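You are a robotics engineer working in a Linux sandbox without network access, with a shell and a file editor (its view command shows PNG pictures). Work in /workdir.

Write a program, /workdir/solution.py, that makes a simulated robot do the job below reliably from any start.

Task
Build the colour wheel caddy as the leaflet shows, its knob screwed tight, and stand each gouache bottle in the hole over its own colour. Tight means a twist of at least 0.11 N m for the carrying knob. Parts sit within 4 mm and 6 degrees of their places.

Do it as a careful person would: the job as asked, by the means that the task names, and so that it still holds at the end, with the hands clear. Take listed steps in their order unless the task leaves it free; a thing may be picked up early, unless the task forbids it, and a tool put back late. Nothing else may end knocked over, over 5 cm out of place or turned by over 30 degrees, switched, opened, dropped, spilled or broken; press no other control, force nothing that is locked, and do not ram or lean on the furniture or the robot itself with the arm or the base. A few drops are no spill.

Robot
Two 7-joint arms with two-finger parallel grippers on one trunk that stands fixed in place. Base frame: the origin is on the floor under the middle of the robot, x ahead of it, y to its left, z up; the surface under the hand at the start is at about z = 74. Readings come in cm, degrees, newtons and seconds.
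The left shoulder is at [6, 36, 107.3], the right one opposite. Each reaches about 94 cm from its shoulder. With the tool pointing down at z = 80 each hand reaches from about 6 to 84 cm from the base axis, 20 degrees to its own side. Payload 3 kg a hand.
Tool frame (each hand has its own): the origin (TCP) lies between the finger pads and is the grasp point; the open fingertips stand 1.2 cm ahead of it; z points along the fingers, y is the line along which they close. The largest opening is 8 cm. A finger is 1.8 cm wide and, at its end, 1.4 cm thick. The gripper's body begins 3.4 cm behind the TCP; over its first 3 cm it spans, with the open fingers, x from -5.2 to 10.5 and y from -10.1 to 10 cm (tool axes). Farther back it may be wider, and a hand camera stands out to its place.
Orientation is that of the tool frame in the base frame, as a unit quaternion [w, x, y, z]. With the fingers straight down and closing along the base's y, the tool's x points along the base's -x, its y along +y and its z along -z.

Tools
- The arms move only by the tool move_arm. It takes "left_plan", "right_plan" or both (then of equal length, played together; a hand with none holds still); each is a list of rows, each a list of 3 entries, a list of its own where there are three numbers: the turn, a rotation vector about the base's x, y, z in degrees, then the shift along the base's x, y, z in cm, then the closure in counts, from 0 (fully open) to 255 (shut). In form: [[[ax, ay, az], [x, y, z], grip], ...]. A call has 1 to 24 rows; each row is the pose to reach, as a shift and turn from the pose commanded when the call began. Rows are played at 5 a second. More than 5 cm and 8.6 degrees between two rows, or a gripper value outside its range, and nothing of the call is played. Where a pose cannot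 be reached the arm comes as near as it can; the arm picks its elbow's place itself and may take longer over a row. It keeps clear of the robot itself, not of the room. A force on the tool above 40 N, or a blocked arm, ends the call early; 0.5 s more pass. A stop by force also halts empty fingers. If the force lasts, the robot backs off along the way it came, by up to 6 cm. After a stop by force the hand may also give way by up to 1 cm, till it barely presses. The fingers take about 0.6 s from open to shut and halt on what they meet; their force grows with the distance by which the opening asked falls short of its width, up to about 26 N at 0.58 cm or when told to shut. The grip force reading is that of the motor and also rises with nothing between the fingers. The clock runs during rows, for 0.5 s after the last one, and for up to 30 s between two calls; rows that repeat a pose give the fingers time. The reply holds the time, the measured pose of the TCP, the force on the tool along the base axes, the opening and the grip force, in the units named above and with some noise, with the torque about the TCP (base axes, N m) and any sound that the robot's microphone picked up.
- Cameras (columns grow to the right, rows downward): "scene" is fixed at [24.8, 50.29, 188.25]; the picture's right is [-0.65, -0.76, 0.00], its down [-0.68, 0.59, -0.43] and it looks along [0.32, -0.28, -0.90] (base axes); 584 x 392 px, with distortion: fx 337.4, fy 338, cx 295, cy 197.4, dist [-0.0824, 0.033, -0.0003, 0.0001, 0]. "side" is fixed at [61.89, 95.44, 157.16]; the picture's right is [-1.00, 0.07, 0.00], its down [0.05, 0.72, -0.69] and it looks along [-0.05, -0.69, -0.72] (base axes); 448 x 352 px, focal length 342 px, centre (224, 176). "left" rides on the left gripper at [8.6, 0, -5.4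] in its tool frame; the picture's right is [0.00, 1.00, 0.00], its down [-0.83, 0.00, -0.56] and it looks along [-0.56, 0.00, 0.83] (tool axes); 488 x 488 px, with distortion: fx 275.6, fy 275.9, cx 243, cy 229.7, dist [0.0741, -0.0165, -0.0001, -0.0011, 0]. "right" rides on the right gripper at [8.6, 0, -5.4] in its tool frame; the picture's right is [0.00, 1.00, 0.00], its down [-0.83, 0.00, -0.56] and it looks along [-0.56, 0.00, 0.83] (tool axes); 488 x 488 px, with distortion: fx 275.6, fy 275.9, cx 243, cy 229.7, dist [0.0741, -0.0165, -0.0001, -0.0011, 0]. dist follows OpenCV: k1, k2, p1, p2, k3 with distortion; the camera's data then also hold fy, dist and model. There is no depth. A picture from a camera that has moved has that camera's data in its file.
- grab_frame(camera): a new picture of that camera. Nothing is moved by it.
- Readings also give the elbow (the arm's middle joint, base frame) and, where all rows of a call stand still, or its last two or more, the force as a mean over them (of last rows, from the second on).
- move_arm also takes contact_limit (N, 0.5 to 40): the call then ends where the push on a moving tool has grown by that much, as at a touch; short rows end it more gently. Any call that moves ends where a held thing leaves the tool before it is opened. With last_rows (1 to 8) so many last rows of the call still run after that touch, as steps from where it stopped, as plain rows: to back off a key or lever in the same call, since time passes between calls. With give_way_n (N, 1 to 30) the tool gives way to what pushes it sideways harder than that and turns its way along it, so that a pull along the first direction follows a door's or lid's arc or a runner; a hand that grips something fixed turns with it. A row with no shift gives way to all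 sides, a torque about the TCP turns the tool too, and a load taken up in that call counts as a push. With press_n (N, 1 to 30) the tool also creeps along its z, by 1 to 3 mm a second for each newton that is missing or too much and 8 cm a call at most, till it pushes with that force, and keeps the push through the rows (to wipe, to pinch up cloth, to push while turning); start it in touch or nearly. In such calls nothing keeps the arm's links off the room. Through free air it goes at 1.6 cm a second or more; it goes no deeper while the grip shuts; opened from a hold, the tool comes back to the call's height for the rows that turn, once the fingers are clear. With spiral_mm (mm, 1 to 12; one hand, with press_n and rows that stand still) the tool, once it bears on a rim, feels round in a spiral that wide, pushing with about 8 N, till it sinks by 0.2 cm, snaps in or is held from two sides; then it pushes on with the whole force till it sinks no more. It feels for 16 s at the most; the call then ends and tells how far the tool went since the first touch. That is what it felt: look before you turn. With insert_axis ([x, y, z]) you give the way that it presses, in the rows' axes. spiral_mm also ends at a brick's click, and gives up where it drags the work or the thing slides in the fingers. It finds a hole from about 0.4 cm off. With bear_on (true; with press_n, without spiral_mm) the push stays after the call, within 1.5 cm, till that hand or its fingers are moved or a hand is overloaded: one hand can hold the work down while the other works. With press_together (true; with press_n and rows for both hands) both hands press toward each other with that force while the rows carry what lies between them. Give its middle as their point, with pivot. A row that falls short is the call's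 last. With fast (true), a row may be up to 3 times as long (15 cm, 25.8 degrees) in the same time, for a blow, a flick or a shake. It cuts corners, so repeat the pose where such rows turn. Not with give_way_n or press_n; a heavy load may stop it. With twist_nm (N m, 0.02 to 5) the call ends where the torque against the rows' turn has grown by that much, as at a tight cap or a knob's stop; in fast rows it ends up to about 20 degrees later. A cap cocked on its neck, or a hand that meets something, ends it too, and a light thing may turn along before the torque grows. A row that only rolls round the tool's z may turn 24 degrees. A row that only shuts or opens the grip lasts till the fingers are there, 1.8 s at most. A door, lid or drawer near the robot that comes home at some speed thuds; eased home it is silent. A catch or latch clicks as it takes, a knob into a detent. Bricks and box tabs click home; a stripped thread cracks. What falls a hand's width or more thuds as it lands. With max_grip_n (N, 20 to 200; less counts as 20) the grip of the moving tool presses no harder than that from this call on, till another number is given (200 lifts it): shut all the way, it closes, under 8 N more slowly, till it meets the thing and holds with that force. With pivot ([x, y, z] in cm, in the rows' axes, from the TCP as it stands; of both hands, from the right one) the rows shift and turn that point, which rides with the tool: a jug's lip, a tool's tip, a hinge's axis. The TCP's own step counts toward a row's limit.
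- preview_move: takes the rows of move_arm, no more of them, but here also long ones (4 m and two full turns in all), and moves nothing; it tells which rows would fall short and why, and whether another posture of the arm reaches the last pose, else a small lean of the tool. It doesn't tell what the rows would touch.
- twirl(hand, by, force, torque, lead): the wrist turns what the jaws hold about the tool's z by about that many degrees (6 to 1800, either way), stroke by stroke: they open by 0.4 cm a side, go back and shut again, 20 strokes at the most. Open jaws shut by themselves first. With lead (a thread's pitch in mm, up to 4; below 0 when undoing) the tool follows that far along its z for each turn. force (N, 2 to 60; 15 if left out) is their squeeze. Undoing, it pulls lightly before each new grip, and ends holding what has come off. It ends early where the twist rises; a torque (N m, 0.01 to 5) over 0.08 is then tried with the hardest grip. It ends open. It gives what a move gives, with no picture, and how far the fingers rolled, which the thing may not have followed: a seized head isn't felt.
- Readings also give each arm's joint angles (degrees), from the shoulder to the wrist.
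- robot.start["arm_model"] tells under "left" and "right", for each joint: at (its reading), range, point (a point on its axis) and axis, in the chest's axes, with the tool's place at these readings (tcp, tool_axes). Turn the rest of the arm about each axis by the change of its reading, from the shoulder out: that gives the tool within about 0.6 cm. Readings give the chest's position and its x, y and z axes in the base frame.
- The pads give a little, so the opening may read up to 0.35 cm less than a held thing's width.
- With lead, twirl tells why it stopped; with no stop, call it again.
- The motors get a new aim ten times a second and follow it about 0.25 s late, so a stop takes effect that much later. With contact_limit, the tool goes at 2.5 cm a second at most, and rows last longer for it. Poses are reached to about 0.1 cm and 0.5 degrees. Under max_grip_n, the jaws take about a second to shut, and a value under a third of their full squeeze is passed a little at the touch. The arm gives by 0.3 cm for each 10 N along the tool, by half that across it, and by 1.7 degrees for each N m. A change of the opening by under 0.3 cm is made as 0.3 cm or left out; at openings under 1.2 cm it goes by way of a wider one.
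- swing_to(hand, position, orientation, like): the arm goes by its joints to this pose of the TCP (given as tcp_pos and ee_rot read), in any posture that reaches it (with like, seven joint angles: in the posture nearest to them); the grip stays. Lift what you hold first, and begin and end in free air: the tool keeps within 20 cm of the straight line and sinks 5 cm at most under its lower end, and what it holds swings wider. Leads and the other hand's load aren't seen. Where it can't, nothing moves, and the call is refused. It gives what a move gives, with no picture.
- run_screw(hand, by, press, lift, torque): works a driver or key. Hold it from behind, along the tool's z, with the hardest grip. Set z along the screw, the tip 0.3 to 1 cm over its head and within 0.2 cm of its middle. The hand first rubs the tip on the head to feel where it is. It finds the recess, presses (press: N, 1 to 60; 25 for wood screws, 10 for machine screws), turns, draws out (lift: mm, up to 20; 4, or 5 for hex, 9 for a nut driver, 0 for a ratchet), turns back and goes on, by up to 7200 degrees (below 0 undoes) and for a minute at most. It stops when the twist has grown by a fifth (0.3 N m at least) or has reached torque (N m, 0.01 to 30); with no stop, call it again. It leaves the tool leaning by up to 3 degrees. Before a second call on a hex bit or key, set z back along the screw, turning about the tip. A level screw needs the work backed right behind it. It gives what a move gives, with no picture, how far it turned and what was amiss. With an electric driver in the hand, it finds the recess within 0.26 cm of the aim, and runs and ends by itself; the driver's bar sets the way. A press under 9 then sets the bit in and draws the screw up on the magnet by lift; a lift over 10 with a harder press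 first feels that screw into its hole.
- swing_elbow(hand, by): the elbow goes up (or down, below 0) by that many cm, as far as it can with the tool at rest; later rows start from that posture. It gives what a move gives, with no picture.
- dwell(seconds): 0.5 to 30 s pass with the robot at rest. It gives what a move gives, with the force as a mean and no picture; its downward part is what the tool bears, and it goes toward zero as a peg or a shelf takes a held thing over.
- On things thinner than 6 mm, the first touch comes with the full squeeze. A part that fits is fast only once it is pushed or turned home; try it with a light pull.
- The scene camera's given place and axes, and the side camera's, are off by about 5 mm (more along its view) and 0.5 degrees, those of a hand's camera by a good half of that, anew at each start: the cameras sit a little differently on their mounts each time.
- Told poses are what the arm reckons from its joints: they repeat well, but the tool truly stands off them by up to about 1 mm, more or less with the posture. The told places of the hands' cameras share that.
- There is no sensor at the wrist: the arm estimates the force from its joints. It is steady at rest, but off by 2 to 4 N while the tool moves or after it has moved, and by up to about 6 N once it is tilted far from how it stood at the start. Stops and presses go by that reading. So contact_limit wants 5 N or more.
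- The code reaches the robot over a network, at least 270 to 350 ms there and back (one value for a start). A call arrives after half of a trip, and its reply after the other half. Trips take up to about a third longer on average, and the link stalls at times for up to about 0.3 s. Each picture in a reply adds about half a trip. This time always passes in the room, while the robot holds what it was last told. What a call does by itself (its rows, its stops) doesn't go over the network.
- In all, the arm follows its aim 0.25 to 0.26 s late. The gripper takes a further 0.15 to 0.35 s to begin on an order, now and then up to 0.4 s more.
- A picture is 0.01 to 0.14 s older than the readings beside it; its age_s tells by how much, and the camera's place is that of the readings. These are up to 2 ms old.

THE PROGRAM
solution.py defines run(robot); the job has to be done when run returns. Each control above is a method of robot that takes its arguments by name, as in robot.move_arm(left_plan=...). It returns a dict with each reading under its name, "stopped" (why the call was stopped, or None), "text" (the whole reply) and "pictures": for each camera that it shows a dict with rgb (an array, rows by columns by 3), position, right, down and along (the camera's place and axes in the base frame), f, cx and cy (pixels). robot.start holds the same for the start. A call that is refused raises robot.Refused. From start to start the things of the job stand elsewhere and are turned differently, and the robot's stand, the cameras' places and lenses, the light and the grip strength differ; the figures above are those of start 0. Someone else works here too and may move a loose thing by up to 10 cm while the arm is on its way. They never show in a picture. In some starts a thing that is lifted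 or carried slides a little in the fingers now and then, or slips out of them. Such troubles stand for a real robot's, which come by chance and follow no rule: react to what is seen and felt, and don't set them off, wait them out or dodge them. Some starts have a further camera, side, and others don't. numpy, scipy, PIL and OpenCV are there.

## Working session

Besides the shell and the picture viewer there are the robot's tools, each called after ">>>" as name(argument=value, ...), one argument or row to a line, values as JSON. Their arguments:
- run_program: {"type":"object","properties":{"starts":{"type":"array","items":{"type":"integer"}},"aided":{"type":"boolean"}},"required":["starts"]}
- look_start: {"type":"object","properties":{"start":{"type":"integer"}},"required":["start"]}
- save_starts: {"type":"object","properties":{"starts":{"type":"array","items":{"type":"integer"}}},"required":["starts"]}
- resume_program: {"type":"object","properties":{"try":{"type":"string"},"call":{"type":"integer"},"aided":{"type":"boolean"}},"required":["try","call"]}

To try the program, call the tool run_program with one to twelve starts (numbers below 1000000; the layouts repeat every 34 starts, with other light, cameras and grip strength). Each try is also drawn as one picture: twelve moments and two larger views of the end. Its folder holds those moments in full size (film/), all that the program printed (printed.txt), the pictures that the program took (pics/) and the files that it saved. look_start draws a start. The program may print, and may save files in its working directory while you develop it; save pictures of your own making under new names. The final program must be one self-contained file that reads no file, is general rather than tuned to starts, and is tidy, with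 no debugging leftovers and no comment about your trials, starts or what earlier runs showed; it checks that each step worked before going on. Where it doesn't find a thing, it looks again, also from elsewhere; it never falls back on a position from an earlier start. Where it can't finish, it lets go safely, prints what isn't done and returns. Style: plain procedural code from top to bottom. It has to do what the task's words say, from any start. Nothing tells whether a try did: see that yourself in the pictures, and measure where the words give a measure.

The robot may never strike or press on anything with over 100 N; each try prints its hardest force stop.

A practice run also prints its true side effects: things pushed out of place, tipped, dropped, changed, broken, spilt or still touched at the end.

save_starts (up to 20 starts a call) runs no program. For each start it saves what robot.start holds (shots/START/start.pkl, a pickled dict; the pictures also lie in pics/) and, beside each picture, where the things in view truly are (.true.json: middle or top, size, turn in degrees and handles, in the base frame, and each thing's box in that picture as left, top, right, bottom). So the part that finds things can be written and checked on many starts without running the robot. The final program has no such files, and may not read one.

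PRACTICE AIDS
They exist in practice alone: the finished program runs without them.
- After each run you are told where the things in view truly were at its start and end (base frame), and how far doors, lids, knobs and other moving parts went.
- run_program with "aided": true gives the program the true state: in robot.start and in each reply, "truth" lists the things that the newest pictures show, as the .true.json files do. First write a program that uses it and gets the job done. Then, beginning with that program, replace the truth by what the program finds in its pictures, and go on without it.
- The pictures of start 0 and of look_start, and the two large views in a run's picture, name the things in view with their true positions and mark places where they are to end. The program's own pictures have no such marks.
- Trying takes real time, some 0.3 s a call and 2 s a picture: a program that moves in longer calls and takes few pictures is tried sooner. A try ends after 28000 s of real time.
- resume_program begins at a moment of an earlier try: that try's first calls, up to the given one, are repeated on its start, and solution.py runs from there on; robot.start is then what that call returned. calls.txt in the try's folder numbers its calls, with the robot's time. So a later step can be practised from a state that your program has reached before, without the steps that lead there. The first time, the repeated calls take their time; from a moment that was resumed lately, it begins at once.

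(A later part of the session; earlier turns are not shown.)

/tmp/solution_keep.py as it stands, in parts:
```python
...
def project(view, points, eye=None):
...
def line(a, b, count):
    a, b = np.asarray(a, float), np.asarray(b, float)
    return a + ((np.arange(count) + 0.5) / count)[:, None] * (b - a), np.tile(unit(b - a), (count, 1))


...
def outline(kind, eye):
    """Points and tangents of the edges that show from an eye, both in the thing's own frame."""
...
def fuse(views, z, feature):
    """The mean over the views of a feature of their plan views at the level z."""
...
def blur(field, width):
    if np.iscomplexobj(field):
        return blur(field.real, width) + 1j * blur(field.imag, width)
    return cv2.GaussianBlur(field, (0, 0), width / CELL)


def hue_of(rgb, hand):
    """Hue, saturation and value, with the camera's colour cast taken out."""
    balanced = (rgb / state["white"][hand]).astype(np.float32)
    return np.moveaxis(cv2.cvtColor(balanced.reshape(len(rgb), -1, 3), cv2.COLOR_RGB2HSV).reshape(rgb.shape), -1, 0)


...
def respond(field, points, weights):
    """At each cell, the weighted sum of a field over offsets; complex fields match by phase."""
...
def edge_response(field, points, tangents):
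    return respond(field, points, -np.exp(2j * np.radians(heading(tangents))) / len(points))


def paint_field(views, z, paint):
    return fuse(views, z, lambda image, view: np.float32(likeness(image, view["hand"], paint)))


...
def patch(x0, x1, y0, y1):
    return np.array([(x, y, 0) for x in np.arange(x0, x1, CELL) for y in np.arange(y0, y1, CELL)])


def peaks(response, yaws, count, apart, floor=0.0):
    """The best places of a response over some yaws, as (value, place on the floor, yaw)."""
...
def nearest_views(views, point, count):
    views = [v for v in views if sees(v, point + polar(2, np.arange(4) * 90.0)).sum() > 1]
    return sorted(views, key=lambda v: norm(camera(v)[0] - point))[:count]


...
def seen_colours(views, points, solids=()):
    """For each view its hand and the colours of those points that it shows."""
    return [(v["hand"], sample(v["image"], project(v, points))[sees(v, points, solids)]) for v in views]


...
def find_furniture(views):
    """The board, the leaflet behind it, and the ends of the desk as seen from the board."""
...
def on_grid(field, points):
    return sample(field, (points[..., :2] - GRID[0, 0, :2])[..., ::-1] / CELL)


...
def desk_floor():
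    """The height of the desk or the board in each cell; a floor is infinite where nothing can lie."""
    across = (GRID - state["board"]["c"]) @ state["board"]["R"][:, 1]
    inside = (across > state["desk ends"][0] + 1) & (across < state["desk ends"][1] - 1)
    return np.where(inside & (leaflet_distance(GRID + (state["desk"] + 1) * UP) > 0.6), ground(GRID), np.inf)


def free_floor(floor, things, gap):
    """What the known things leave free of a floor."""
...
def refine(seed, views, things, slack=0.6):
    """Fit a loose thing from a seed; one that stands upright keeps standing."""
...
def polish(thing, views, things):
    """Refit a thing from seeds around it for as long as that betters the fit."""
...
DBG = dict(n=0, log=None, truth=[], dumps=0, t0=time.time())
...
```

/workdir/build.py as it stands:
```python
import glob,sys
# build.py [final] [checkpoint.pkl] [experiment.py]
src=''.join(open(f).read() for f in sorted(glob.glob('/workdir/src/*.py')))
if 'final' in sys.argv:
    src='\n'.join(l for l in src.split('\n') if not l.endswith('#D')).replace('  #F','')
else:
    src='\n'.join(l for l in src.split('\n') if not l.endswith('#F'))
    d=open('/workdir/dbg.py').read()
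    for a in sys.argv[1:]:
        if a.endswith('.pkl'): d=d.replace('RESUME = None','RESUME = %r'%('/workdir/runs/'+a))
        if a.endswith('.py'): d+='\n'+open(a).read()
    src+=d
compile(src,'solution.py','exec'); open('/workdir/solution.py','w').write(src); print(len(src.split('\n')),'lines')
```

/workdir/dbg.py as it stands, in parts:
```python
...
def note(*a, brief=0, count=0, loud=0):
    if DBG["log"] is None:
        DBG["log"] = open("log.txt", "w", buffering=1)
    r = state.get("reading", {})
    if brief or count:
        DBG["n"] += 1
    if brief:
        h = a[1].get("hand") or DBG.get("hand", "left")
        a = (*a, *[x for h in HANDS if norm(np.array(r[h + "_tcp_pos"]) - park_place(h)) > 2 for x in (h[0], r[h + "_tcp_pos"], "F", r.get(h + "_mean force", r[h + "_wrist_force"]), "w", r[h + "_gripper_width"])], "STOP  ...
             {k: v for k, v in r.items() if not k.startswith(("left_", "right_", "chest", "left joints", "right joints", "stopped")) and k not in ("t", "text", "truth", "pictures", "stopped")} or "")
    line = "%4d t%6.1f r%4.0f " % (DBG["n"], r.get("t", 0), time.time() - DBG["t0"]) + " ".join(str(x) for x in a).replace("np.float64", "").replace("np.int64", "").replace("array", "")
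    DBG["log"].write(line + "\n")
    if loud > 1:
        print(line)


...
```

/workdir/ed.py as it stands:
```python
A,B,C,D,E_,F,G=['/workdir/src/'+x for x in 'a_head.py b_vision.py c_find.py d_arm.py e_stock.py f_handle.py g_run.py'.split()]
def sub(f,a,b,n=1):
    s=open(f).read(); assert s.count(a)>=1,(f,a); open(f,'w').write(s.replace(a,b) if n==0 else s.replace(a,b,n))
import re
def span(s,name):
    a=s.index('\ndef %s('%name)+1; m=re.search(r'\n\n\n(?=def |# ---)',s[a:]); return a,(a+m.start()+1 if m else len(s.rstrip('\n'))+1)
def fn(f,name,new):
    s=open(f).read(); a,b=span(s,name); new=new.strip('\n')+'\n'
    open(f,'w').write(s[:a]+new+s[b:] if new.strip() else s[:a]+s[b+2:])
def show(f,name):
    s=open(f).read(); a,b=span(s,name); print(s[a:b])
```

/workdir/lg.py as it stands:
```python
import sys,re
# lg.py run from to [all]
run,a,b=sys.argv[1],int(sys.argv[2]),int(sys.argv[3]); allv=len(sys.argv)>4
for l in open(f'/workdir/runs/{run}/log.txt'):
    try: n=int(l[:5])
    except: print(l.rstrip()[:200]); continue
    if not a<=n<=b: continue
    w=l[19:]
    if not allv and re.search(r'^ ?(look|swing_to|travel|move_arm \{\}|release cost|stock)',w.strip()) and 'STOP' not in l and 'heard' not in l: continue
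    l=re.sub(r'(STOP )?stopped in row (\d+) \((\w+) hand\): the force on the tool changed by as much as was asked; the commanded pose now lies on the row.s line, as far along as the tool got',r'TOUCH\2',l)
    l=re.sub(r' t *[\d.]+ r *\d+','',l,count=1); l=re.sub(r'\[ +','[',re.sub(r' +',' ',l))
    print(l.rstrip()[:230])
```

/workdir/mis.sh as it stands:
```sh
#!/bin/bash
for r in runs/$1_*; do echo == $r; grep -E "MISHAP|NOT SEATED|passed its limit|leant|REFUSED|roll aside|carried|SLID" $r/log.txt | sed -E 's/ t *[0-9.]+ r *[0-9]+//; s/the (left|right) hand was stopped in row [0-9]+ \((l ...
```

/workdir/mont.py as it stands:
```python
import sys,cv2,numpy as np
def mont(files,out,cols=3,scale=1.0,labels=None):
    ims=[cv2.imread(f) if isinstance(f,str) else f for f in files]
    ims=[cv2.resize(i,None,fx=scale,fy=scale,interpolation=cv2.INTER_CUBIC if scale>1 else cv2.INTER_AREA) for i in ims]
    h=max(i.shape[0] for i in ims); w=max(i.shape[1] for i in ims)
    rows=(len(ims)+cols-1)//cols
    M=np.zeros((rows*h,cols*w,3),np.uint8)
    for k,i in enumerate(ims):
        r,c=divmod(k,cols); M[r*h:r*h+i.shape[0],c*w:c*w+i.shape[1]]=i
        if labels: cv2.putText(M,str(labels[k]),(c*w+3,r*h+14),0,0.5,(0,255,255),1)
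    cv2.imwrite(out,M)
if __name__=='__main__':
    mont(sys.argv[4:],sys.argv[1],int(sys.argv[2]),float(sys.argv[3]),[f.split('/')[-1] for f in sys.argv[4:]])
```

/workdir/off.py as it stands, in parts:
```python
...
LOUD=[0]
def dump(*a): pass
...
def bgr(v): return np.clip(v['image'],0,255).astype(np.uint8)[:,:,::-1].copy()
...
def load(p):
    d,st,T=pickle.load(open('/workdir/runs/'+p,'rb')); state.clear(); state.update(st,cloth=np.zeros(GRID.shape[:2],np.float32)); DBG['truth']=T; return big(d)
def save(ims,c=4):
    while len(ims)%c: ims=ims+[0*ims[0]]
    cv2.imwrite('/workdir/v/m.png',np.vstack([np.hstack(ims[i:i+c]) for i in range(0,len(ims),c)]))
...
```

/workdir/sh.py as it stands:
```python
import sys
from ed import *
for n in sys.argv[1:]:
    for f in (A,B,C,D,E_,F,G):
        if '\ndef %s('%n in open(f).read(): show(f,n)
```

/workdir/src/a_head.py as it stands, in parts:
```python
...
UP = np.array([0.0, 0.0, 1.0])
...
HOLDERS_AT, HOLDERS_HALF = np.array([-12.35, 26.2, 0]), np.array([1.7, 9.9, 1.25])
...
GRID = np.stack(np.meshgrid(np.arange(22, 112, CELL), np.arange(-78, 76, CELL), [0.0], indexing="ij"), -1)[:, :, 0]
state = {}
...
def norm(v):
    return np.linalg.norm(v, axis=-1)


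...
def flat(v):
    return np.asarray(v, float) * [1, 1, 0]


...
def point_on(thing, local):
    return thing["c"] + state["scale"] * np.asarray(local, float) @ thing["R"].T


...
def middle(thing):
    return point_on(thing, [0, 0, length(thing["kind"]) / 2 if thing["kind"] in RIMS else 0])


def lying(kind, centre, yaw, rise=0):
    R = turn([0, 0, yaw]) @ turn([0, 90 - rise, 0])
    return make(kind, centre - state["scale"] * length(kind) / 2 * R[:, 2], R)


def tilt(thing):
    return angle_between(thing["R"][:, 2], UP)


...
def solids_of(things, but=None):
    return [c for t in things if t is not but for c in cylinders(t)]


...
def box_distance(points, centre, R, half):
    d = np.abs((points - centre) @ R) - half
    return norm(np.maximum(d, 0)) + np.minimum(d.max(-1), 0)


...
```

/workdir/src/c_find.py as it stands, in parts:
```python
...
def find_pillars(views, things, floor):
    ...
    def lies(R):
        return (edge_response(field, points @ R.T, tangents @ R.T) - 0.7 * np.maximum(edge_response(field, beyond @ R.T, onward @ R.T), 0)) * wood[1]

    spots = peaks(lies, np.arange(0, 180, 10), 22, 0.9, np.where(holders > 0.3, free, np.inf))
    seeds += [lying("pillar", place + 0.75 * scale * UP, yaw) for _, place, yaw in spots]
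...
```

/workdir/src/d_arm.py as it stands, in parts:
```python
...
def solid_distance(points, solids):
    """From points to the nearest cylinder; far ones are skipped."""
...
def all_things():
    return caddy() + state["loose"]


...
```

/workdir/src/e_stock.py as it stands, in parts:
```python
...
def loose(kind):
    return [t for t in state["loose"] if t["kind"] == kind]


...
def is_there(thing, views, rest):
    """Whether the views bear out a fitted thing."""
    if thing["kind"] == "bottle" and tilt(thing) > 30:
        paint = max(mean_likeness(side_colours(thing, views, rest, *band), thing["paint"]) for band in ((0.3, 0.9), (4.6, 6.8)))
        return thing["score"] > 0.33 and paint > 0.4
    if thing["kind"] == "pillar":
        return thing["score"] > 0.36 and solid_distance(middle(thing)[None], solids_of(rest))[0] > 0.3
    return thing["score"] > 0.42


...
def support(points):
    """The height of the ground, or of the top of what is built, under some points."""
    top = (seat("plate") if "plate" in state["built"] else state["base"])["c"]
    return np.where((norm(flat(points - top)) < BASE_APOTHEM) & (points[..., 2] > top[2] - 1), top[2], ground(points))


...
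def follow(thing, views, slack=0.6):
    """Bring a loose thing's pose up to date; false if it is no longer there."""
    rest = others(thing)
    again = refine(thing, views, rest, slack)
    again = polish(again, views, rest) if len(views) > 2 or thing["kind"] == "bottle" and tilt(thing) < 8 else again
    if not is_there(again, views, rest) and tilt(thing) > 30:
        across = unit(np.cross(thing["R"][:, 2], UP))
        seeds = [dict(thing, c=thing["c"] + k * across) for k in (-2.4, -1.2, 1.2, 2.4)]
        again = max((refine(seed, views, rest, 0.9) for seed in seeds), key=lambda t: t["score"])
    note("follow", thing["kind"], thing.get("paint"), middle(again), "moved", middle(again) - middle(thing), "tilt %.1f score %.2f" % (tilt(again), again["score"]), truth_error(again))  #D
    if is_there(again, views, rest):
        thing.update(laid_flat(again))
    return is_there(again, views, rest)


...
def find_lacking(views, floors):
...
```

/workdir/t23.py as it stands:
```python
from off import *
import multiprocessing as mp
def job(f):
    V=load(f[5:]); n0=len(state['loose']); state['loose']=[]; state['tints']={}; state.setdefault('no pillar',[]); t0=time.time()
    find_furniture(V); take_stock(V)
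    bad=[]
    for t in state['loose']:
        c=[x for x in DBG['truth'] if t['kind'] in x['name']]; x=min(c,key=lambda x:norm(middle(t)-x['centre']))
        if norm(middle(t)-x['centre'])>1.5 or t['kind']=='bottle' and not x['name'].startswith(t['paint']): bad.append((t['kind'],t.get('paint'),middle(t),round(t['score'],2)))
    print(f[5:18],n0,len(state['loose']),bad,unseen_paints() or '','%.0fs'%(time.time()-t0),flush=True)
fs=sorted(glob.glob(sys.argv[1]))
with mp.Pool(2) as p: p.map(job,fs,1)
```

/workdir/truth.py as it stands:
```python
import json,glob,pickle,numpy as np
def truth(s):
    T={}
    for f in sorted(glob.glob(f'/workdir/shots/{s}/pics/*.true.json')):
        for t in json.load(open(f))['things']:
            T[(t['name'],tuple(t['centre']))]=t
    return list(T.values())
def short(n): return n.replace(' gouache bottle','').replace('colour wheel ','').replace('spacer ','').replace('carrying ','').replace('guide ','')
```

```bash
cd /workdir && cat mis.sh; ./mis.sh 031; grep -E 'PLAN' runs/031_start31/log.txt | sed -E 's/ t *[0-9.]+ r *[0-9]+//; s/ +/ /g' | cut -c1-150 | head -14; cat /tmp/t23.log | awk '{ if ($2!=14 || $3!=14 || $4!="[]") print }'; wc -l /tmp/t23.log
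```

```text
#!/bin/bash
for r in runs/$1_*; do echo == $r; grep -E "MISHAP|NOT SEATED|passed its limit|leant|REFUSED|roll aside|carried|SLID" $r/log.txt | sed -E 's/ t *[0-9.]+ r *[0-9]+//; s/the (left|right) hand was stopped in row [0-9]+ \((left|right) hand\): //; s/; the commanded.*//; s/ at call.*//' | cut -c1-${2:-140}; done
== runs/031_start31
 371 PLAN roll aside pillar None [75.36  1.13 78.34] {'cost': (-5.321851706424722), 'hand': 'right', 'P': ([74.62,  0.83, 80.04]), 'shift': 
 278 PLAN pillar None [62.4 6.06 78.34] tilt 90 left ((4.6, 65, (0.8466119779771522), 2.0), (180)) cost 8.5 None [38. 20. 74.84] 0.0
 318 PLAN pillar None [67.99 0.92 78.34] tilt 90 right ((4.6, 55, (0.8883461329589935), 2.0), (180)) cost 10.5 None [44. 4. 74.84] 0.0
 345 PLAN bottle blue [82.74 -5.44 80.4 ] tilt 0 right ((9.0, 20, 0, 1.8), (165)) cost 5.3 None [ 42. -28. 74.84] 0.0
 371 PLAN roll aside pillar None [75.36 1.13 78.34] {'cost': (-5.321851706424722), 'hand': 'right', 'P': ([74.62, 0.83, 80.04]), 'shift': ([ 3.7 , 1.5
 387 PLAN pillar None [76.16 1.4 78.34] tilt 90 left ((4.1, -90, (0.5674431324109408), 2.0), (0)) cost 14.6 None [45.27 30. 75.57] 90.0
 413 PLAN pillar None [71.98 1.82 78.34] tilt 90 right ((4.6, 55, (0.8883461329589935), 2.0), (180)) cost 7.5 pillar 2 [65.32 5.57 76.82] 0.0
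 452 PLAN pillar None [48.09 30.09 75.57] tilt 90 left ((4.6, 75, (0.7635801653954033), 2.0), (180)) cost 12.1 None [48. 26. 74.84] 0.0
 478 PLAN pillar None [38.13 19.95 77.46] tilt 0 right ((4.5, -30, 0, 1.8), (75)) cost 1.4 pillar 3 [64.81 0.89 76.82] 0.0
 510 PLAN pillar None [48.18 25.88 77.57] tilt 0 left ((4.5, 30, 0, 1.8), (345)) cost 1.8 pillar 1 [69.99 5.04 76.84] 0.0
 548 PLAN pillar None [44.04 4.19 77.62] tilt 0 left ((4.5, 20, 0, 1.8), (315)) cost 1.7 pillar 4 [69.41 0.37 76.85] 0.0
 592 PLAN plate None [75.37 39.31 76.05] tilt 0 left ((1.25, 0, 0, 1.6), (0)) cost 1.0 plate [67.37 2.96 82.1 ] 0.0
 629 PLAN knob None [ 39.81 -11.11 76.53] tilt 80 right ((5.1, 68, 0.1, 2.0), (180)) cost 6.3 None [ 44. -10. 74.84] 0.0
 662 PLAN knob None [44.06 -9.83 78.24] tilt 0 right ((5.2, 0, 0, 1.8), (75)) cost 0.0 knob [67.38 2.97 83.7 ] 0.0
 743 PLAN bottle red [ 71.57 -29.47 80.36] tilt 0 right ((9.0, -10, 0, 1.8), (60)) cost 1.9 red [74.06 2.21 76.75] 0.0
025_start9/d_ 14 13 []  52s
028_start111/ 13 13 []  23s
028_start113/ 13 14 []  28s
53 /tmp/t23.log
```

```bash
cd /workdir && grep -E 'pillar scores|stock pillar|MISHAP|PLAN pillar' runs/028_start111/log.txt | sed -E 's/ t *[0-9.]+ r *[0-9]+//; s/ +/ /g; s/[()]//g' | cut -c1-190 | head -40; echo; python3 lg.py 028_start102 80 100 all | cut -c1-170 | grep -v stock | head -30
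```

```text
 78 pillar scores [[58., 47.], 0, 0.76, [48., -4.], 0, 0.74, [65., 31.], 0, 0.71, [62., 39.], 0, 0.35, [61., 34.], 0, 0.26, [ 56., -54.], 0, 0.25, [ 51., -30.], 92, 0.24]
 78 stock pillar None 0 [58.2 46.83 77.31] tilt 0 score 0.76 TRUE[spacer e[0. 0.03 0.01] tilt 0.0/0]
 78 stock pillar None 0 [48.03 -4.34 77.19] tilt 0 score 0.74 TRUE[spacer e[ 0.03 -0.04 -0.11] tilt 0.0/0]
 78 stock pillar None 0 [65.36 30.99 77.88] tilt 0 score 0.71 TRUE[spacer e[ 0.06 -0.01 -0.02] tilt 0.0/0]
 108 pillar scores [[62., 33.], 0, 0.46, [61., 28.], 0, 0.42, [62., 39.], 0, 0.41, [61., 23.], 0, 0.4, [65., 29.], 0, 0.24, [ 72., -37.], 85, 0.22, [ 75., -38.], 90, 0.21]
 108 stock pillar None 0 [58.2 46.83 77.31] tilt 0 score 0.70 TRUE[spacer e[0. 0.03 0.01] tilt 0.0/0]
 108 stock pillar None 0 [48.02 -4.34 77.2 ] tilt 0 score 0.73 TRUE[spacer e[ 0.02 -0.04 -0.1 ] tilt 0.0/0]
 108 stock pillar None 0 [65.36 30.99 77.85] tilt 0 score 0.73 TRUE[spacer e[ 0.06 -0.01 -0.05] tilt 0.0/0]
 108 stock pillar None 0 [61.81 33.5 78.1 ] tilt 0 score 0.46 TRUE[spacer e[-3.49 2.5 0.2 ] tilt 0.0/0]
 108 PLAN pillar None [58.2 46.83 77.31] tilt 0 left 4.5, 30, 0, 1.8, 15 cost 1.7 pillar 4 [69.51 3.2 76.44] 0.0
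 112 MISHAP a pillar nearby may have moved at call 112
 127 pillar scores [[49., -4.], 0, 0.71, [69., 46.], 91, 0.63, [ 95., -21.], 90, 0.46, [ 88., -14.], 0, 0.45, [70., 11.], 87, 0.34, [61., 28.], 0, 0.32, [58., 45.], 0, 0.3]
 127 stock pillar None 0 [58.21 46.82 77.32] tilt 0 score 0.77 TRUE[spacer e[0.01 0.02 0.02] tilt 0.0/0]
 127 stock pillar None 0 [48.02 -4.34 77.2 ] tilt 0 score 0.73 TRUE[spacer e[ 0.02 -0.04 -0.1 ] tilt 0.0/0]
 127 stock pillar None 0 [65.34 30.98 77.89] tilt 0 score 0.68 TRUE[spacer e[ 0.04 -0.02 -0.01] tilt 0.0/0]
 127 stock pillar None 0 [49.49 -3.77 78.54] tilt 0 score 0.71 TRUE[spacer e[1.49 0.53 1.24] tilt 0.0/0]
 127 PLAN pillar None [58.21 46.82 77.32] tilt 0 left 4.5, 30, 0, 1.8, 330 cost 1.4 pillar 4 [69.5 3.22 76.56] 0.0
 157 PLAN pillar None [48.02 -4.34 77.2 ] tilt 0 left 4.5, 30, 0, 1.8, 195 cost 2.4 pillar 3 [65.4 5.35 76.58] 0.0
 161 MISHAP a pillar nearby may have moved at call 161
 176 pillar scores [[73., 11.], 89, 0.49, [67., 28.], 0, 0.39, [62., 21.], 0, 0.35, [64., 28.], 0, 0.33, [61., 28.], 0, 0.33, [71., 12.], 88, 0.32, [68., 24.], 0, 0.29]
 176 stock pillar None 0 [48. -4.31 77.27] tilt 0 score 0.73 TRUE[spacer e[ 0. -0.01 -0.03] tilt 0.0/0]
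 176 stock pillar None 0 [65.34 30.98 77.89] tilt 0 score 0.68 TRUE[spacer e[ 0.04 -0.02 -0.01] tilt 0.0/0]
 176 PLAN pillar None [48. -4.31 77.27] tilt 0 left 4.5, -30, 0, 1.8, 285 cost 1.4 pillar 2 [67.53 9.45 76.58] 0.0
 205 PLAN pillar None [65.34 30.98 77.89] tilt 0 left 4.5, -30, 0, 1.8, 330 cost 1.3 pillar 3 [65.39 5.39 76.55] 0.0
 273 pillar scores [[69., 46.], 86, 0.54, [64., 7.], 0, 0.42, [73., 11.], 84, 0.36, [75., 7.], 88, 0.34, [66., 4.], 0, 0.32, [71., 12.], 98, 0.31, [62., 39.], 0, 0.3]
 273 stock pillar None 0 [68.84 46.23 74.82] tilt 86 score 0.54 TRUE[spacer e[ 0.14 0.03 -0.48] tilt 86.0/90]
 280 PLAN pillar None [68.71 46.19 75.21] tilt 90 left 4.6, 65, 0.8561178976623687, 2.0, 180 cost 9.7 pillar 1 [71.62 7.35 76.55] 0.0
 381 MISHAP the pillar does not go in at call 381
 410 stock pillar None 0 [46.12 -0.24 77.32] tilt 0 score 0.66 TRUE[spacer e[0.02 0.06 0.02] tilt 0.0/1]
 410 PLAN pillar None [46.12 -0.24 77.32] tilt 0 left 4.5, -30, 0, 1.8, 285 cost 1.5 pillar 1 [71.63 7.31 76.56] 0.0
 812 MISHAP the right arm's swing was stopped stopped right hand: the held thing left the tool; the commanded pose is now the measured one at call 812

 80 look right
 80 travel right [57.76 -0.01 102.94] level 13.5 detour 0 room 2.8 q [34. 19. 0. 99. 3. 67. 33.]
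 81 swing_to {'hand': 'right'} r [57.79, -0.09, 102.99] F [-2.9, -0.8, -0.1] w 8.0
 82 look right
 82 pillar scores [(([33., 34.]), 0, (0.88)), (([41., 44.]), 0, (0.86)), (([36., 55.]), 0, (0.85)), (([44., 27.]), 90, (0.69)), (([50., 41.]), 0, (0.41)), (([49., 46.]), 
 82 CHECKPOINT []
 82 travel right [30. -38. 134.] level 13.5 detour 0 room 1.0 q [-5. -49. 0. 120. -0. 109. -5.]
 83 swing_to {'hand': 'right'}
 83 travel left [47.72 26.84 92.45] level 13.5 detour 0 room 2.8 q [12. -1. 0. 142. 3. 51. -171.]
 84 swing_to {'hand': 'left'} l [47.75, 26.84, 92.4] F [-1.2, 0.5, 0.2] w 8.0
 85 look left
 85 travel left [44.49 26.06 90.54] level 13.5 detour 0 room 2.8 q [14. -8. 0. 156. -0. 31. -46.]
 86 swing_to {'hand': 'left'} l [44.46, 26.07, 90.53] F [1.0, -1.2, -1.3] w 8.0
 87 look left
 87 travel left [44.49 27.62 90.54] level 13.5 detour 0 room 2.8 q [12. -8. 0. 157. -0. 31. 72.]
 88 swing_to {'hand': 'left'} l [44.48, 27.59, 90.57] F [0.9, -0.5, -0.5] w 8.0
 89 look left
 89 follow pillar None [44.05 26.76 74.75] moved [0.01 -0.08 -0.04] tilt 91.3 score 0.68 TRUE[spacer e[-0.05 0.06 -0.05] tilt 91.3/90]
 89 PLAN pillar None [44.05 26.76 74.69] tilt 90 left ((4.6, -48, (0.8757547820880752), 2.0), (0)) cost 10.1 pillar 4 [63.64 24.92 75.94] 0.0
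 89 MISHAP no clear way for the left hand at call 89
 89 CHECKPOINT []
 89 travel left [52.57 21.84 101.45] level 13.5 detour 0 room 2.8 q [18. -0. -0. 125. -3. 66. -191.]
 90 swing_to {'hand': 'left'} l [52.53, 21.88, 101.5] F [-1.4, -0.2, -1.5] w 8.0
 91 look left
 91 travel left [45.39 29.08 99.54] level 13.5 detour 0 room 2.8 q [10. -20. 0. 152. -0. 48. -110.]
 92 swing_to {'hand': 'left'} l [45.43, 29.11, 99.53] F [0.2, -1.6, 1.6] w 8.0
 93 look left
 93 travel left [41.73 28.1 99.54] level 13.5 detour 0 room 2.8 q [12. -26. 0. 157. -0. 49. -18.]
 94 swing_to {'hand': 'left'} l [41.7, 28.14, 99.56] F [1.9, -2.1, 1.3] w 8.0
 95 look left
```

```bash
cd /workdir && cat > t21.py <<'EOF'
from off import *
ims=[]
for f,c in (('028_start111/d_survey_0078.pkl',[68.7,46.2,75.3]),(glob.glob('runs/025_start9/d_survey*')[0][5:],None)):
    V=load(f)
    if c is None:
        print([(middle(t),tilt(t).round(),t['score']) for t in loose('pillar')]); c=[middle(t) for t in loose('pillar') if tilt(t)>30][0]
    c=np.array(c)
    for v in nearest_views(V,c,4):
        u=project(v,c).astype(int); im=cv2.copyMakeBorder(bgr(v),90,90,90,90,0); ims.append(cv2.resize(im[u[1]+20:u[1]+160,u[0]+20:u[0]+160],None,fx=2,fy=2,interpolation=cv2.INTER_CUBIC))
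    state['loose']=[t for t in state['loose'] if t['kind']!='pillar']; state['tints']={}; LOUD[0]=1; find_furniture(V); find_lacking(V,[desk_floor()]); LOUD[0]=0
save(ims,4)
for f in sorted(glob.glob('runs/02[3-8]*/d_survey*.pkl')):
    d,st,T=pickle.load(open(f,'rb')); b=st['board']
    for t in T:
        if 'pillar' in t['name']:
            l=(np.array(t['centre'])-b['c'])@b['R']/st['scale']-HOLDERS_AT
            if (np.abs(l[:2])<HOLDERS_HALF[:2]+1.5).all(): print(f,l,t['tilt'])
EOF
python3 t21.py | cut -c1-330
```

```text
pillar scores [(array([58., 47.]), 0, np.float64(0.76)), (array([48., -4.]), 0, np.float64(0.74)), (array([65., 31.]), 0, np.float64(0.71)), (array([62., 39.]), 0, np.float64(0.35)), (array([61., 23.]), 0, np.float64(0.35)), (array([ 59., -56.]), 0, np.float64(0.27)), (array([62., 34.]), 0, np.float64(0.26))]
[(array([58.18, 46.78, 77.28]), np.float64(0.0), np.float64(0.7324164747032023)), (array([47.96, -4.42, 77.18]), np.float64(0.0), np.float64(0.7270261757462884)), (array([65.31, 30.96, 77.85]), np.float64(0.0), np.float64(0.6815156797764644)), (array([68.83, 46.14, 75.3 ]), np.float64(90.0), np.float64(0.486182846963219))]
pillar scores [(array([58., 47.]), 0, np.float64(0.74)), (array([48., -4.]), 0, np.float64(0.72)), (array([65., 31.]), 0, np.float64(0.68)), (array([ 59., -51.]), 89, np.float64(0.38)), (array([61., 23.]), 0, np.float64(0.35)), (array([62., 39.]), 0, np.float64(0.34)), (array([ 59., -57.]), 0, np.float64(0.32))]
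runs/023_start19/d_survey_0082.pkl [-2.76 -6.47  2.86] 0
runs/023_start20/d_survey_0078.pkl [-2.54 -4.19  2.86] 0
runs/023_start26/d_survey_0082.pkl [-0.07  2.84  2.79] 0
runs/025_start1/d_survey_0076.pkl [2.42 9.91 2.47] 0
runs/025_start10/d_survey_0078.pkl [ 3.03 -8.88  2.88] 0
runs/025_start19/d_survey_0082.pkl [-2.73 -6.52  2.86] 0
runs/025_start2/d_survey_0086.pkl [-3.1   7.62  2.77] 0
runs/025_start20/d_survey_0078.pkl [-2.54 -4.25  2.88] 0
runs/025_start26/d_survey_0082.pkl [-0.02  2.85  2.78] 0
runs/025_start8/d_survey_0074.pkl [3.07 9.28 2.84] 0
runs/026_start10/d_survey_0078.pkl [ 3.02 -8.84  2.84] 0
runs/026_start19/d_survey_0082.pkl [-2.76 -6.53  2.87] 0
runs/026_start20/d_survey_0078.pkl [-2.55 -4.15  2.87] 0
runs/026_start5/d_survey_0082.pkl [ 3.   10.04  2.83] 0
runs/026_start8/d_survey_0074.pkl [3.05 9.38 2.79] 0
runs/027_start14/d_survey_0076.pkl [ 3.17 11.26  2.84] 0
runs/027_start22/d_survey_0082.pkl [ 0.65 11.15  2.72] 0
runs/027_start22/d_survey_0082.pkl [2.85 4.63 2.72] 0
runs/027_start23/d_survey_0082.pkl [2.27 1.3  2.69] 0
runs/027_start42/d_survey_0074.pkl [3.06 9.37 2.77] 0
runs/028_start121/d_survey_0082.pkl [-2.84 -6.35  2.79] 0
runs/028_start128/d_survey_0082.pkl [0.14 2.65 2.65] 0
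runs/028_start24/d_survey_0080.pkl [2.86 1.61 2.81] 0
runs/028_start30/d_survey_0080.pkl [ 0.02 -5.15  2.71] 0
runs/028_start32/d_survey_0080.pkl [ 2.86 -5.9   2.95] 0
```

View /workdir/v/m.png

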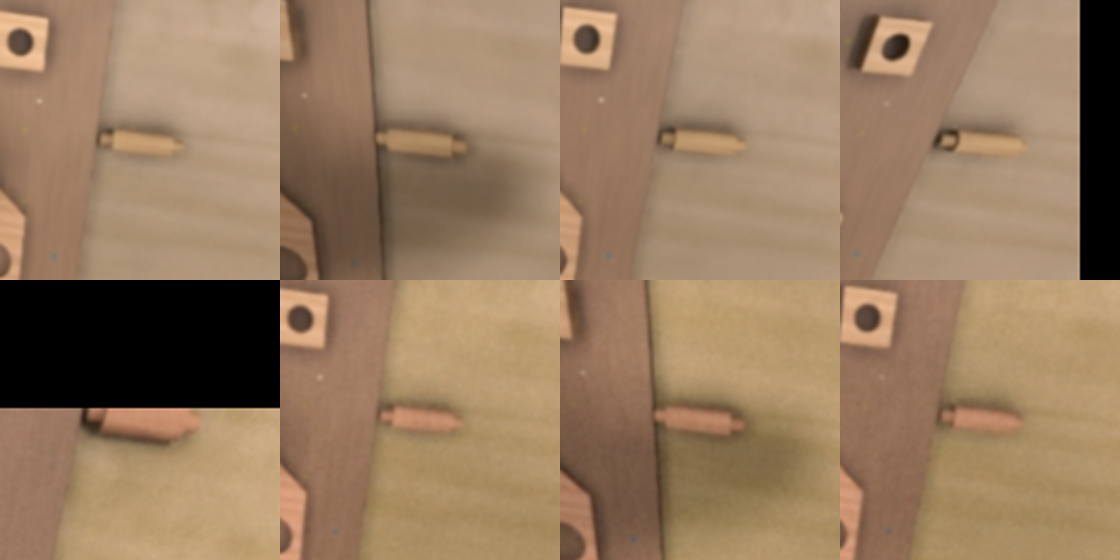

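```bash
cd /workdir && cat > t24.py <<'EOF'
from off import *
import multiprocessing as mp
def job(f):
    V=load(f[5:]); out=[]
    T=[t for t in DBG['truth'] if 'pillar' in t['name'] and t['tilt']>30]
    if not T: return
    state['loose']=[t for t in state['loose'] if t['kind']!='pillar' or tilt(t)<30]
    views,things,floor=V,all_things(),desk_floor()
    scale, level, free = state["scale"], floor.min(), free_floor(floor, things, 0.7)
    wood=blur(paint_field(views, level + 1.2, "wood"), 0.4)
    shape = lying("pillar", np.zeros(3), 0)
    points, tangents = outline("pillar", 100 * UP @ shape["R"])
    points, tangents = point_on(shape, points), tangents @ shape["R"].T
    board = state["board"]
    holders = box_distance((GRID + board["c"][2] * UP - board["c"]) @ board["R"], scale * HOLDERS_AT, np.eye(3), scale * HOLDERS_HALF)
    bare = np.where(holders > 0, free_floor(floor, things, 0.3), np.inf)
    field = sum(fuse(views, z + 0.75 * scale, edges) * (bare == z) for z in np.unique(floor[np.isfinite(floor)]))
    rgb = sum(fuse(views, z + 0.75 * scale, lambda im,v: np.log(np.float32((im+10)/state['white'][v['hand']]))) * (floor == z)[...,None] for z in np.unique(floor[np.isfinite(floor)]))
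    pickle.dump(dict(field=field,rgb=np.float32(rgb),wood=wood,free=np.where(holders > 0.3, free, np.inf),T=T,scale=scale),open('/tmp/lp_%s.pkl'%f.split('/')[1],'wb'))
    beyond, onward = (np.concatenate(p) for p in zip(*(line([3.6 * k, y, 0], [5.6 * k, y, 0], 8) for k in (-1, 1) for y in (-0.7, 0.7))))
    def lies(R):
        return (edge_response(field, points @ R.T, tangents @ R.T) - 0.7 * np.maximum(edge_response(field, beyond @ R.T, onward @ R.T), 0))
    s1 = peaks(lambda R: lies(R)*wood, np.arange(0, 180, 10), 60, 0.9, np.where(holders > 0.3, free, np.inf))
    for t in T:
        c=np.array(t['centre']); r=[(k,round(v,2),y) for k,(v,p,y) in enumerate(s1) if norm(flat(p-c))<1]
        col=np.concatenate([hue_of(rgb,h) for h,rgb in seen_colours(nearest_views(V,c,5),c[None]+0.5*UP) if len(rgb)],axis=1)
        sc=max(polish(refine(lying('pillar',c,y),V,things,.4),V,things)['score'] for y in range(0,180,15))
        print(f[5:18],c,'rank',r[:1],'wood %.2f'%on_grid(wood,c[None])[0],np.median(col,axis=1),'score %.2f'%sc,'top %.2f'%s1[0][0],flush=True)
fs={f.split('/')[1].split('_')[1]:f for f in sorted(glob.glob('runs/0[12]*/d_survey*.pkl'))}
with mp.Pool(2) as p: p.map(job,[f for f in fs.values() if f>'runs/019'],1)
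EOF
OMP_NUM_THREADS=1 python3 t24.py 2>&1 | sed 's/np.float64//g; s/np.int64//g' | tail -30; python3 sh.py fit
```

```text
023_start0/d_ [44.1 26.7 74.8] rank [(0, (0.24), (170.0))] wood 0.96 [38.38  0.39  0.85] score 0.70 top 0.24
023_start11/d [55.9 40.9 74.8] rank [(17, (0.18), (100.0))] wood 0.98 [38.84  0.34  0.92] score 0.66 top 0.24
026_start20/d [55.1  5.  74.5] rank [(0, (0.22), (170.0))] wood 0.99 [36.16  0.36  0.94] score 0.61 top 0.22
026_start9/d_ [68.7 46.2 75.3] rank [(3, (0.22), (80.0))] wood 0.99 [28.24  0.33  0.86] score 0.57 top 0.26
028_start102/ [44.1 26.7 74.8] rank [(2, (0.24), (10.0))] wood 0.98 [38.84  0.36  0.99] score 0.72 top 0.26
027_start15/d [46.9 32.4 73.9] rank [(0, (0.22), (170.0))] wood 0.98 [36.12  0.35  0.91] score 0.60 top 0.22
028_start113/ [55.9 40.9 74.8] rank [(11, (0.2), (100.0))] wood 0.99 [34.04  0.48  0.95] score 0.67 top 0.25
028_start111/ [68.7 46.2 75.3] rank [(34, (0.15), (80.0))] wood 0.96 [39.41  0.32  0.92] score 0.62 top 0.22
028_start31/d [52.1 29.5 75.7] rank [(4, (0.21), (0.0))] wood 0.98 [38.82  0.33  1.01] score 0.57 top 0.23
def fit(thing, views, shift, twist, reaches, solids=(), scale=0, mount=0):
    """Pull a thing's outline onto the edges in the views.

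    shift and twist tell how far it may be off along and about the base's axes; scale and mount
    do so for the common scale and the camera's mount. The result's "score" is the share of its
    outline that lies on edges.
    """
    hand = views[0]["hand"]
    spread = np.r_[np.ones(3) * shift, np.ones(3) * twist, scale, np.ones(6) * mount]
    free = np.flatnonzero(spread)
    pivot = (middle(thing) - thing["c"]) @ thing["R"] / state["scale"]
    start, scale0, eye0 = middle(thing), state["scale"], state["eye"][hand]
    x = np.zeros(13)

    def posed(x):
        R, s = turn(x[3:6]) @ thing["R"], scale0 + x[6]
        return start + x[:3] - s * R @ pivot, R, s, (eye0 + x[7:] if np.any(mount) else None)

    def misses(x, found):
        c, R, s, eye = posed(x)
        return np.concatenate([((project(v, c + s * p @ R.T, eye) - uv) * n).sum(1) for v, p, uv, n, _ in found])

    result = dict(thing, score=0.0, seen=0)
    for reach in reaches:
        found = []
        for view in views:
            points, tangents = visible_outline(result, view, solids)
            if len(points) > 3:
                uv, normal, weight, _ = find_edges(view, point_on(result, points), tangents @ result["R"].T, reach)
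                found.append((view, points, uv, normal, weight))
        if not found:
            return dict(result, score=0.0, seen=0)
        strength = np.concatenate([f[4] for f in found])
        miss = misses(x, found)
        J = np.stack([(misses(x + 1e-3 * np.eye(13)[i], found) - miss) * 1e3 for i in free], 1)
        prior, step = np.diag(4 / spread[free] ** 2), np.zeros(len(free))
        for _ in range(6):
            w = strength / (1 + ((miss + J @ step) / (reach / 3)) ** 2) ** 2
            step = -np.linalg.solve(J.T @ (J * w[:, None]) + prior, J.T @ (w * miss) + prior @ x[free])
        x[free] += step
        c, R, state["scale"], eye = posed(x)
        if eye is not None:
            state["eye"][hand] = eye
        result = dict(thing, c=c, R=R, seen=len(miss), score=np.mean(strength * np.exp(-(miss + J @ step) ** 2)))
    return result
```

```bash
cd /workdir && cat > t25.py <<'EOF'
from off import *
import multiprocessing as mp
def job(f):
    D=pickle.load(open(f,'rb')); state['scale']=scale=D['scale']; field,rgb,wood,free=D['field'],D['rgb'],D['wood'],D['free']
    shape = lying("pillar", np.zeros(3), 0)
    points, tangents = outline("pillar", 100 * UP @ shape["R"])
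    points, tangents = point_on(shape, points), tangents @ shape["R"].T
    beyond, onward = (np.concatenate(p) for p in zip(*(line([3.6 * k, y, 0], [5.6 * k, y, 0], 8) for k in (-1, 1) for y in (-0.7, 0.7))))
    def old(R): return (edge_response(field, points @ R.T, tangents @ R.T) - 0.7 * np.maximum(edge_response(field, beyond @ R.T, onward @ R.T), 0))*wood
    def sides(R,f=field): return np.min([edge_response(f,*(scale*p@R.T for p in line([-1.9,y,0],[1.9,y,0],16))) for y in (-.78,.78)],axis=0)
    def a(R): return (sides(R)-np.maximum(edge_response(field, beyond @ R.T, onward @ R.T), 0))*wood
    inner=patch(-1.6,1.7,-.2,.3)
    def b(R): return (sides(R)-np.maximum(edge_response(field, beyond @ R.T, onward @ R.T), 0)-respond(np.abs(field),inner@R.T,1/len(inner)))*wood
    busy=blur(np.abs(field),2.5)
    def c(R): return old(R)/(0.1+busy)
    def d(R): return old(R)/(0.2+busy)
    def e(R): return old(R)-0.5*respond(np.abs(field),inner@R.T,1/len(inner))
    out=[]
    for fn in (old,a,b,c,d,e):
        s=peaks(fn,np.arange(0,180,10),60,0.9,free)
        cc=np.array(D['T'][0]['centre']); r=[(k,v) for k,(v,p,y) in enumerate(s) if norm(flat(p-cc))<1]; o=[v for v,p,y in s if norm(flat(p-cc))>3]
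        out.append('%2d %.2f/%.2f/%.2f'%(r[0][0],r[0][1],o[0],o[20]) if r else 'none')
    print(f[8:20],' | '.join(out),flush=True)
with mp.Pool(2) as p: p.map(job,sorted(glob.glob('/tmp/lp_*.pkl')),1)
EOF
OMP_NUM_THREADS=1 python3 t25.py 2>&1 | tail
```

```text
023_start0.p  0 0.24/0.22/0.15 |  0 0.65/0.37/0.17 | none | none | 28 0.41/0.58/0.42 | none
023_start11. 17 0.18/0.24/0.18 |  1 0.55/0.36/0.25 | 33 0.07/0.18/0.09 | none | none | none
026_start20.  0 0.22/0.20/0.17 |  0 0.67/0.45/0.26 | none | none | none | none
026_start9.p  3 0.22/0.26/0.17 |  1 0.52/0.44/0.24 | none | none | 30 0.45/0.66/0.47 | none
027_start15.  0 0.22/0.22/0.17 |  0 0.66/0.36/0.23 | 38 0.09/0.17/0.10 | none | 50 0.41/0.63/0.44 | none
028_start102  2 0.24/0.26/0.18 |  0 0.70/0.39/0.25 |  7 0.09/0.17/0.08 | none | none | none
028_start111 34 0.15/0.22/0.16 |  0 0.53/0.39/0.20 | none | none | none | none
028_start113 11 0.20/0.25/0.19 |  0 0.62/0.43/0.29 | none | none | none | none
028_start31.  4 0.21/0.23/0.19 |  0 0.64/0.42/0.26 | none | none | none | none
```

```bash
cd /workdir && cat > e.py <<'EOF'
from ed import *
sub(C,'''    shape = lying("pillar", np.zeros(3), 0)
    points, tangents = outline("pillar", 100 * UP @ shape["R"])
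    points, tangents = point_on(shape, points), tangents @ shape["R"].T
''','')
sub(C,'''        return (edge_response(field, points @ R.T, tangents @ R.T) - 0.7 * np.maximum(edge_response(field, beyond @ R.T, onward @ R.T), 0)) * wood[1]

    spots = peaks(lies, np.arange(0, 180, 10), 22,''','''        both = np.minimum(*(edge_response(field, scale * points @ R.T, tangents @ R.T) for points, tangents in flanks))
        return (both - np.maximum(edge_response(field, beyond @ R.T, onward @ R.T), 0)) * wood[1]

    spots = peaks(lies, np.arange(0, 180, 10), 14,''')
sub(C,'''    beyond, onward = (np.concatenate(p) for p in zip(*(line([3.6''','''    flanks = [line([-1.9, y, 0], [1.9, y, 0], 16) for y in (-0.78, 0.78)]
    beyond, onward = (np.concatenate(p) for p in zip(*(line([3.6''')
sub(E_,'''        return thing["score"] > 0.36 and solid_distance(middle(thing)[None], solids_of(rest))[0] > 0.3''',
'''        floats = tilt(thing) < 3 and thing["c"][2] > support(middle(thing)) + 0.7
        return thing["score"] > 0.36 and not floats and solid_distance(middle(thing)[None], solids_of(rest))[0] > 0.3''')
EOF
python3 e.py; python3 sh.py line; OMP_NUM_THREADS=1 python3 t23.py 'runs/028*/d_survey*.pkl'; python3 build.py
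```

```text
def line(a, b, count):
    a, b = np.asarray(a, float), np.asarray(b, float)
    return a + ((np.arange(count) + 0.5) / count)[:, None] * (b - a), np.tile(unit(b - a), (count, 1))

028_start111/ 13 14 []  26s
028_start102/ 14 14 []  31s
028_start113/ 13 14 []  29s
028_start121/ 14 14 []  30s
028_start128/ 14 14 []  25s
028_start24/d 14 14 []  26s
028_start25/d 14 14 []  19s
028_start27/d 14 14 []  30s
028_start30/d 14 14 []  29s
028_start31/d 14 14 []  28s
028_start32/d 14 14 []  19s
2229 lines
```

```bash
cd /workdir && sed -i 's/support(middle(thing)) + 0.7/support(middle(thing)) + 0.9/' src/e_stock.py && python3 build.py
```

```text
2229 lines
```

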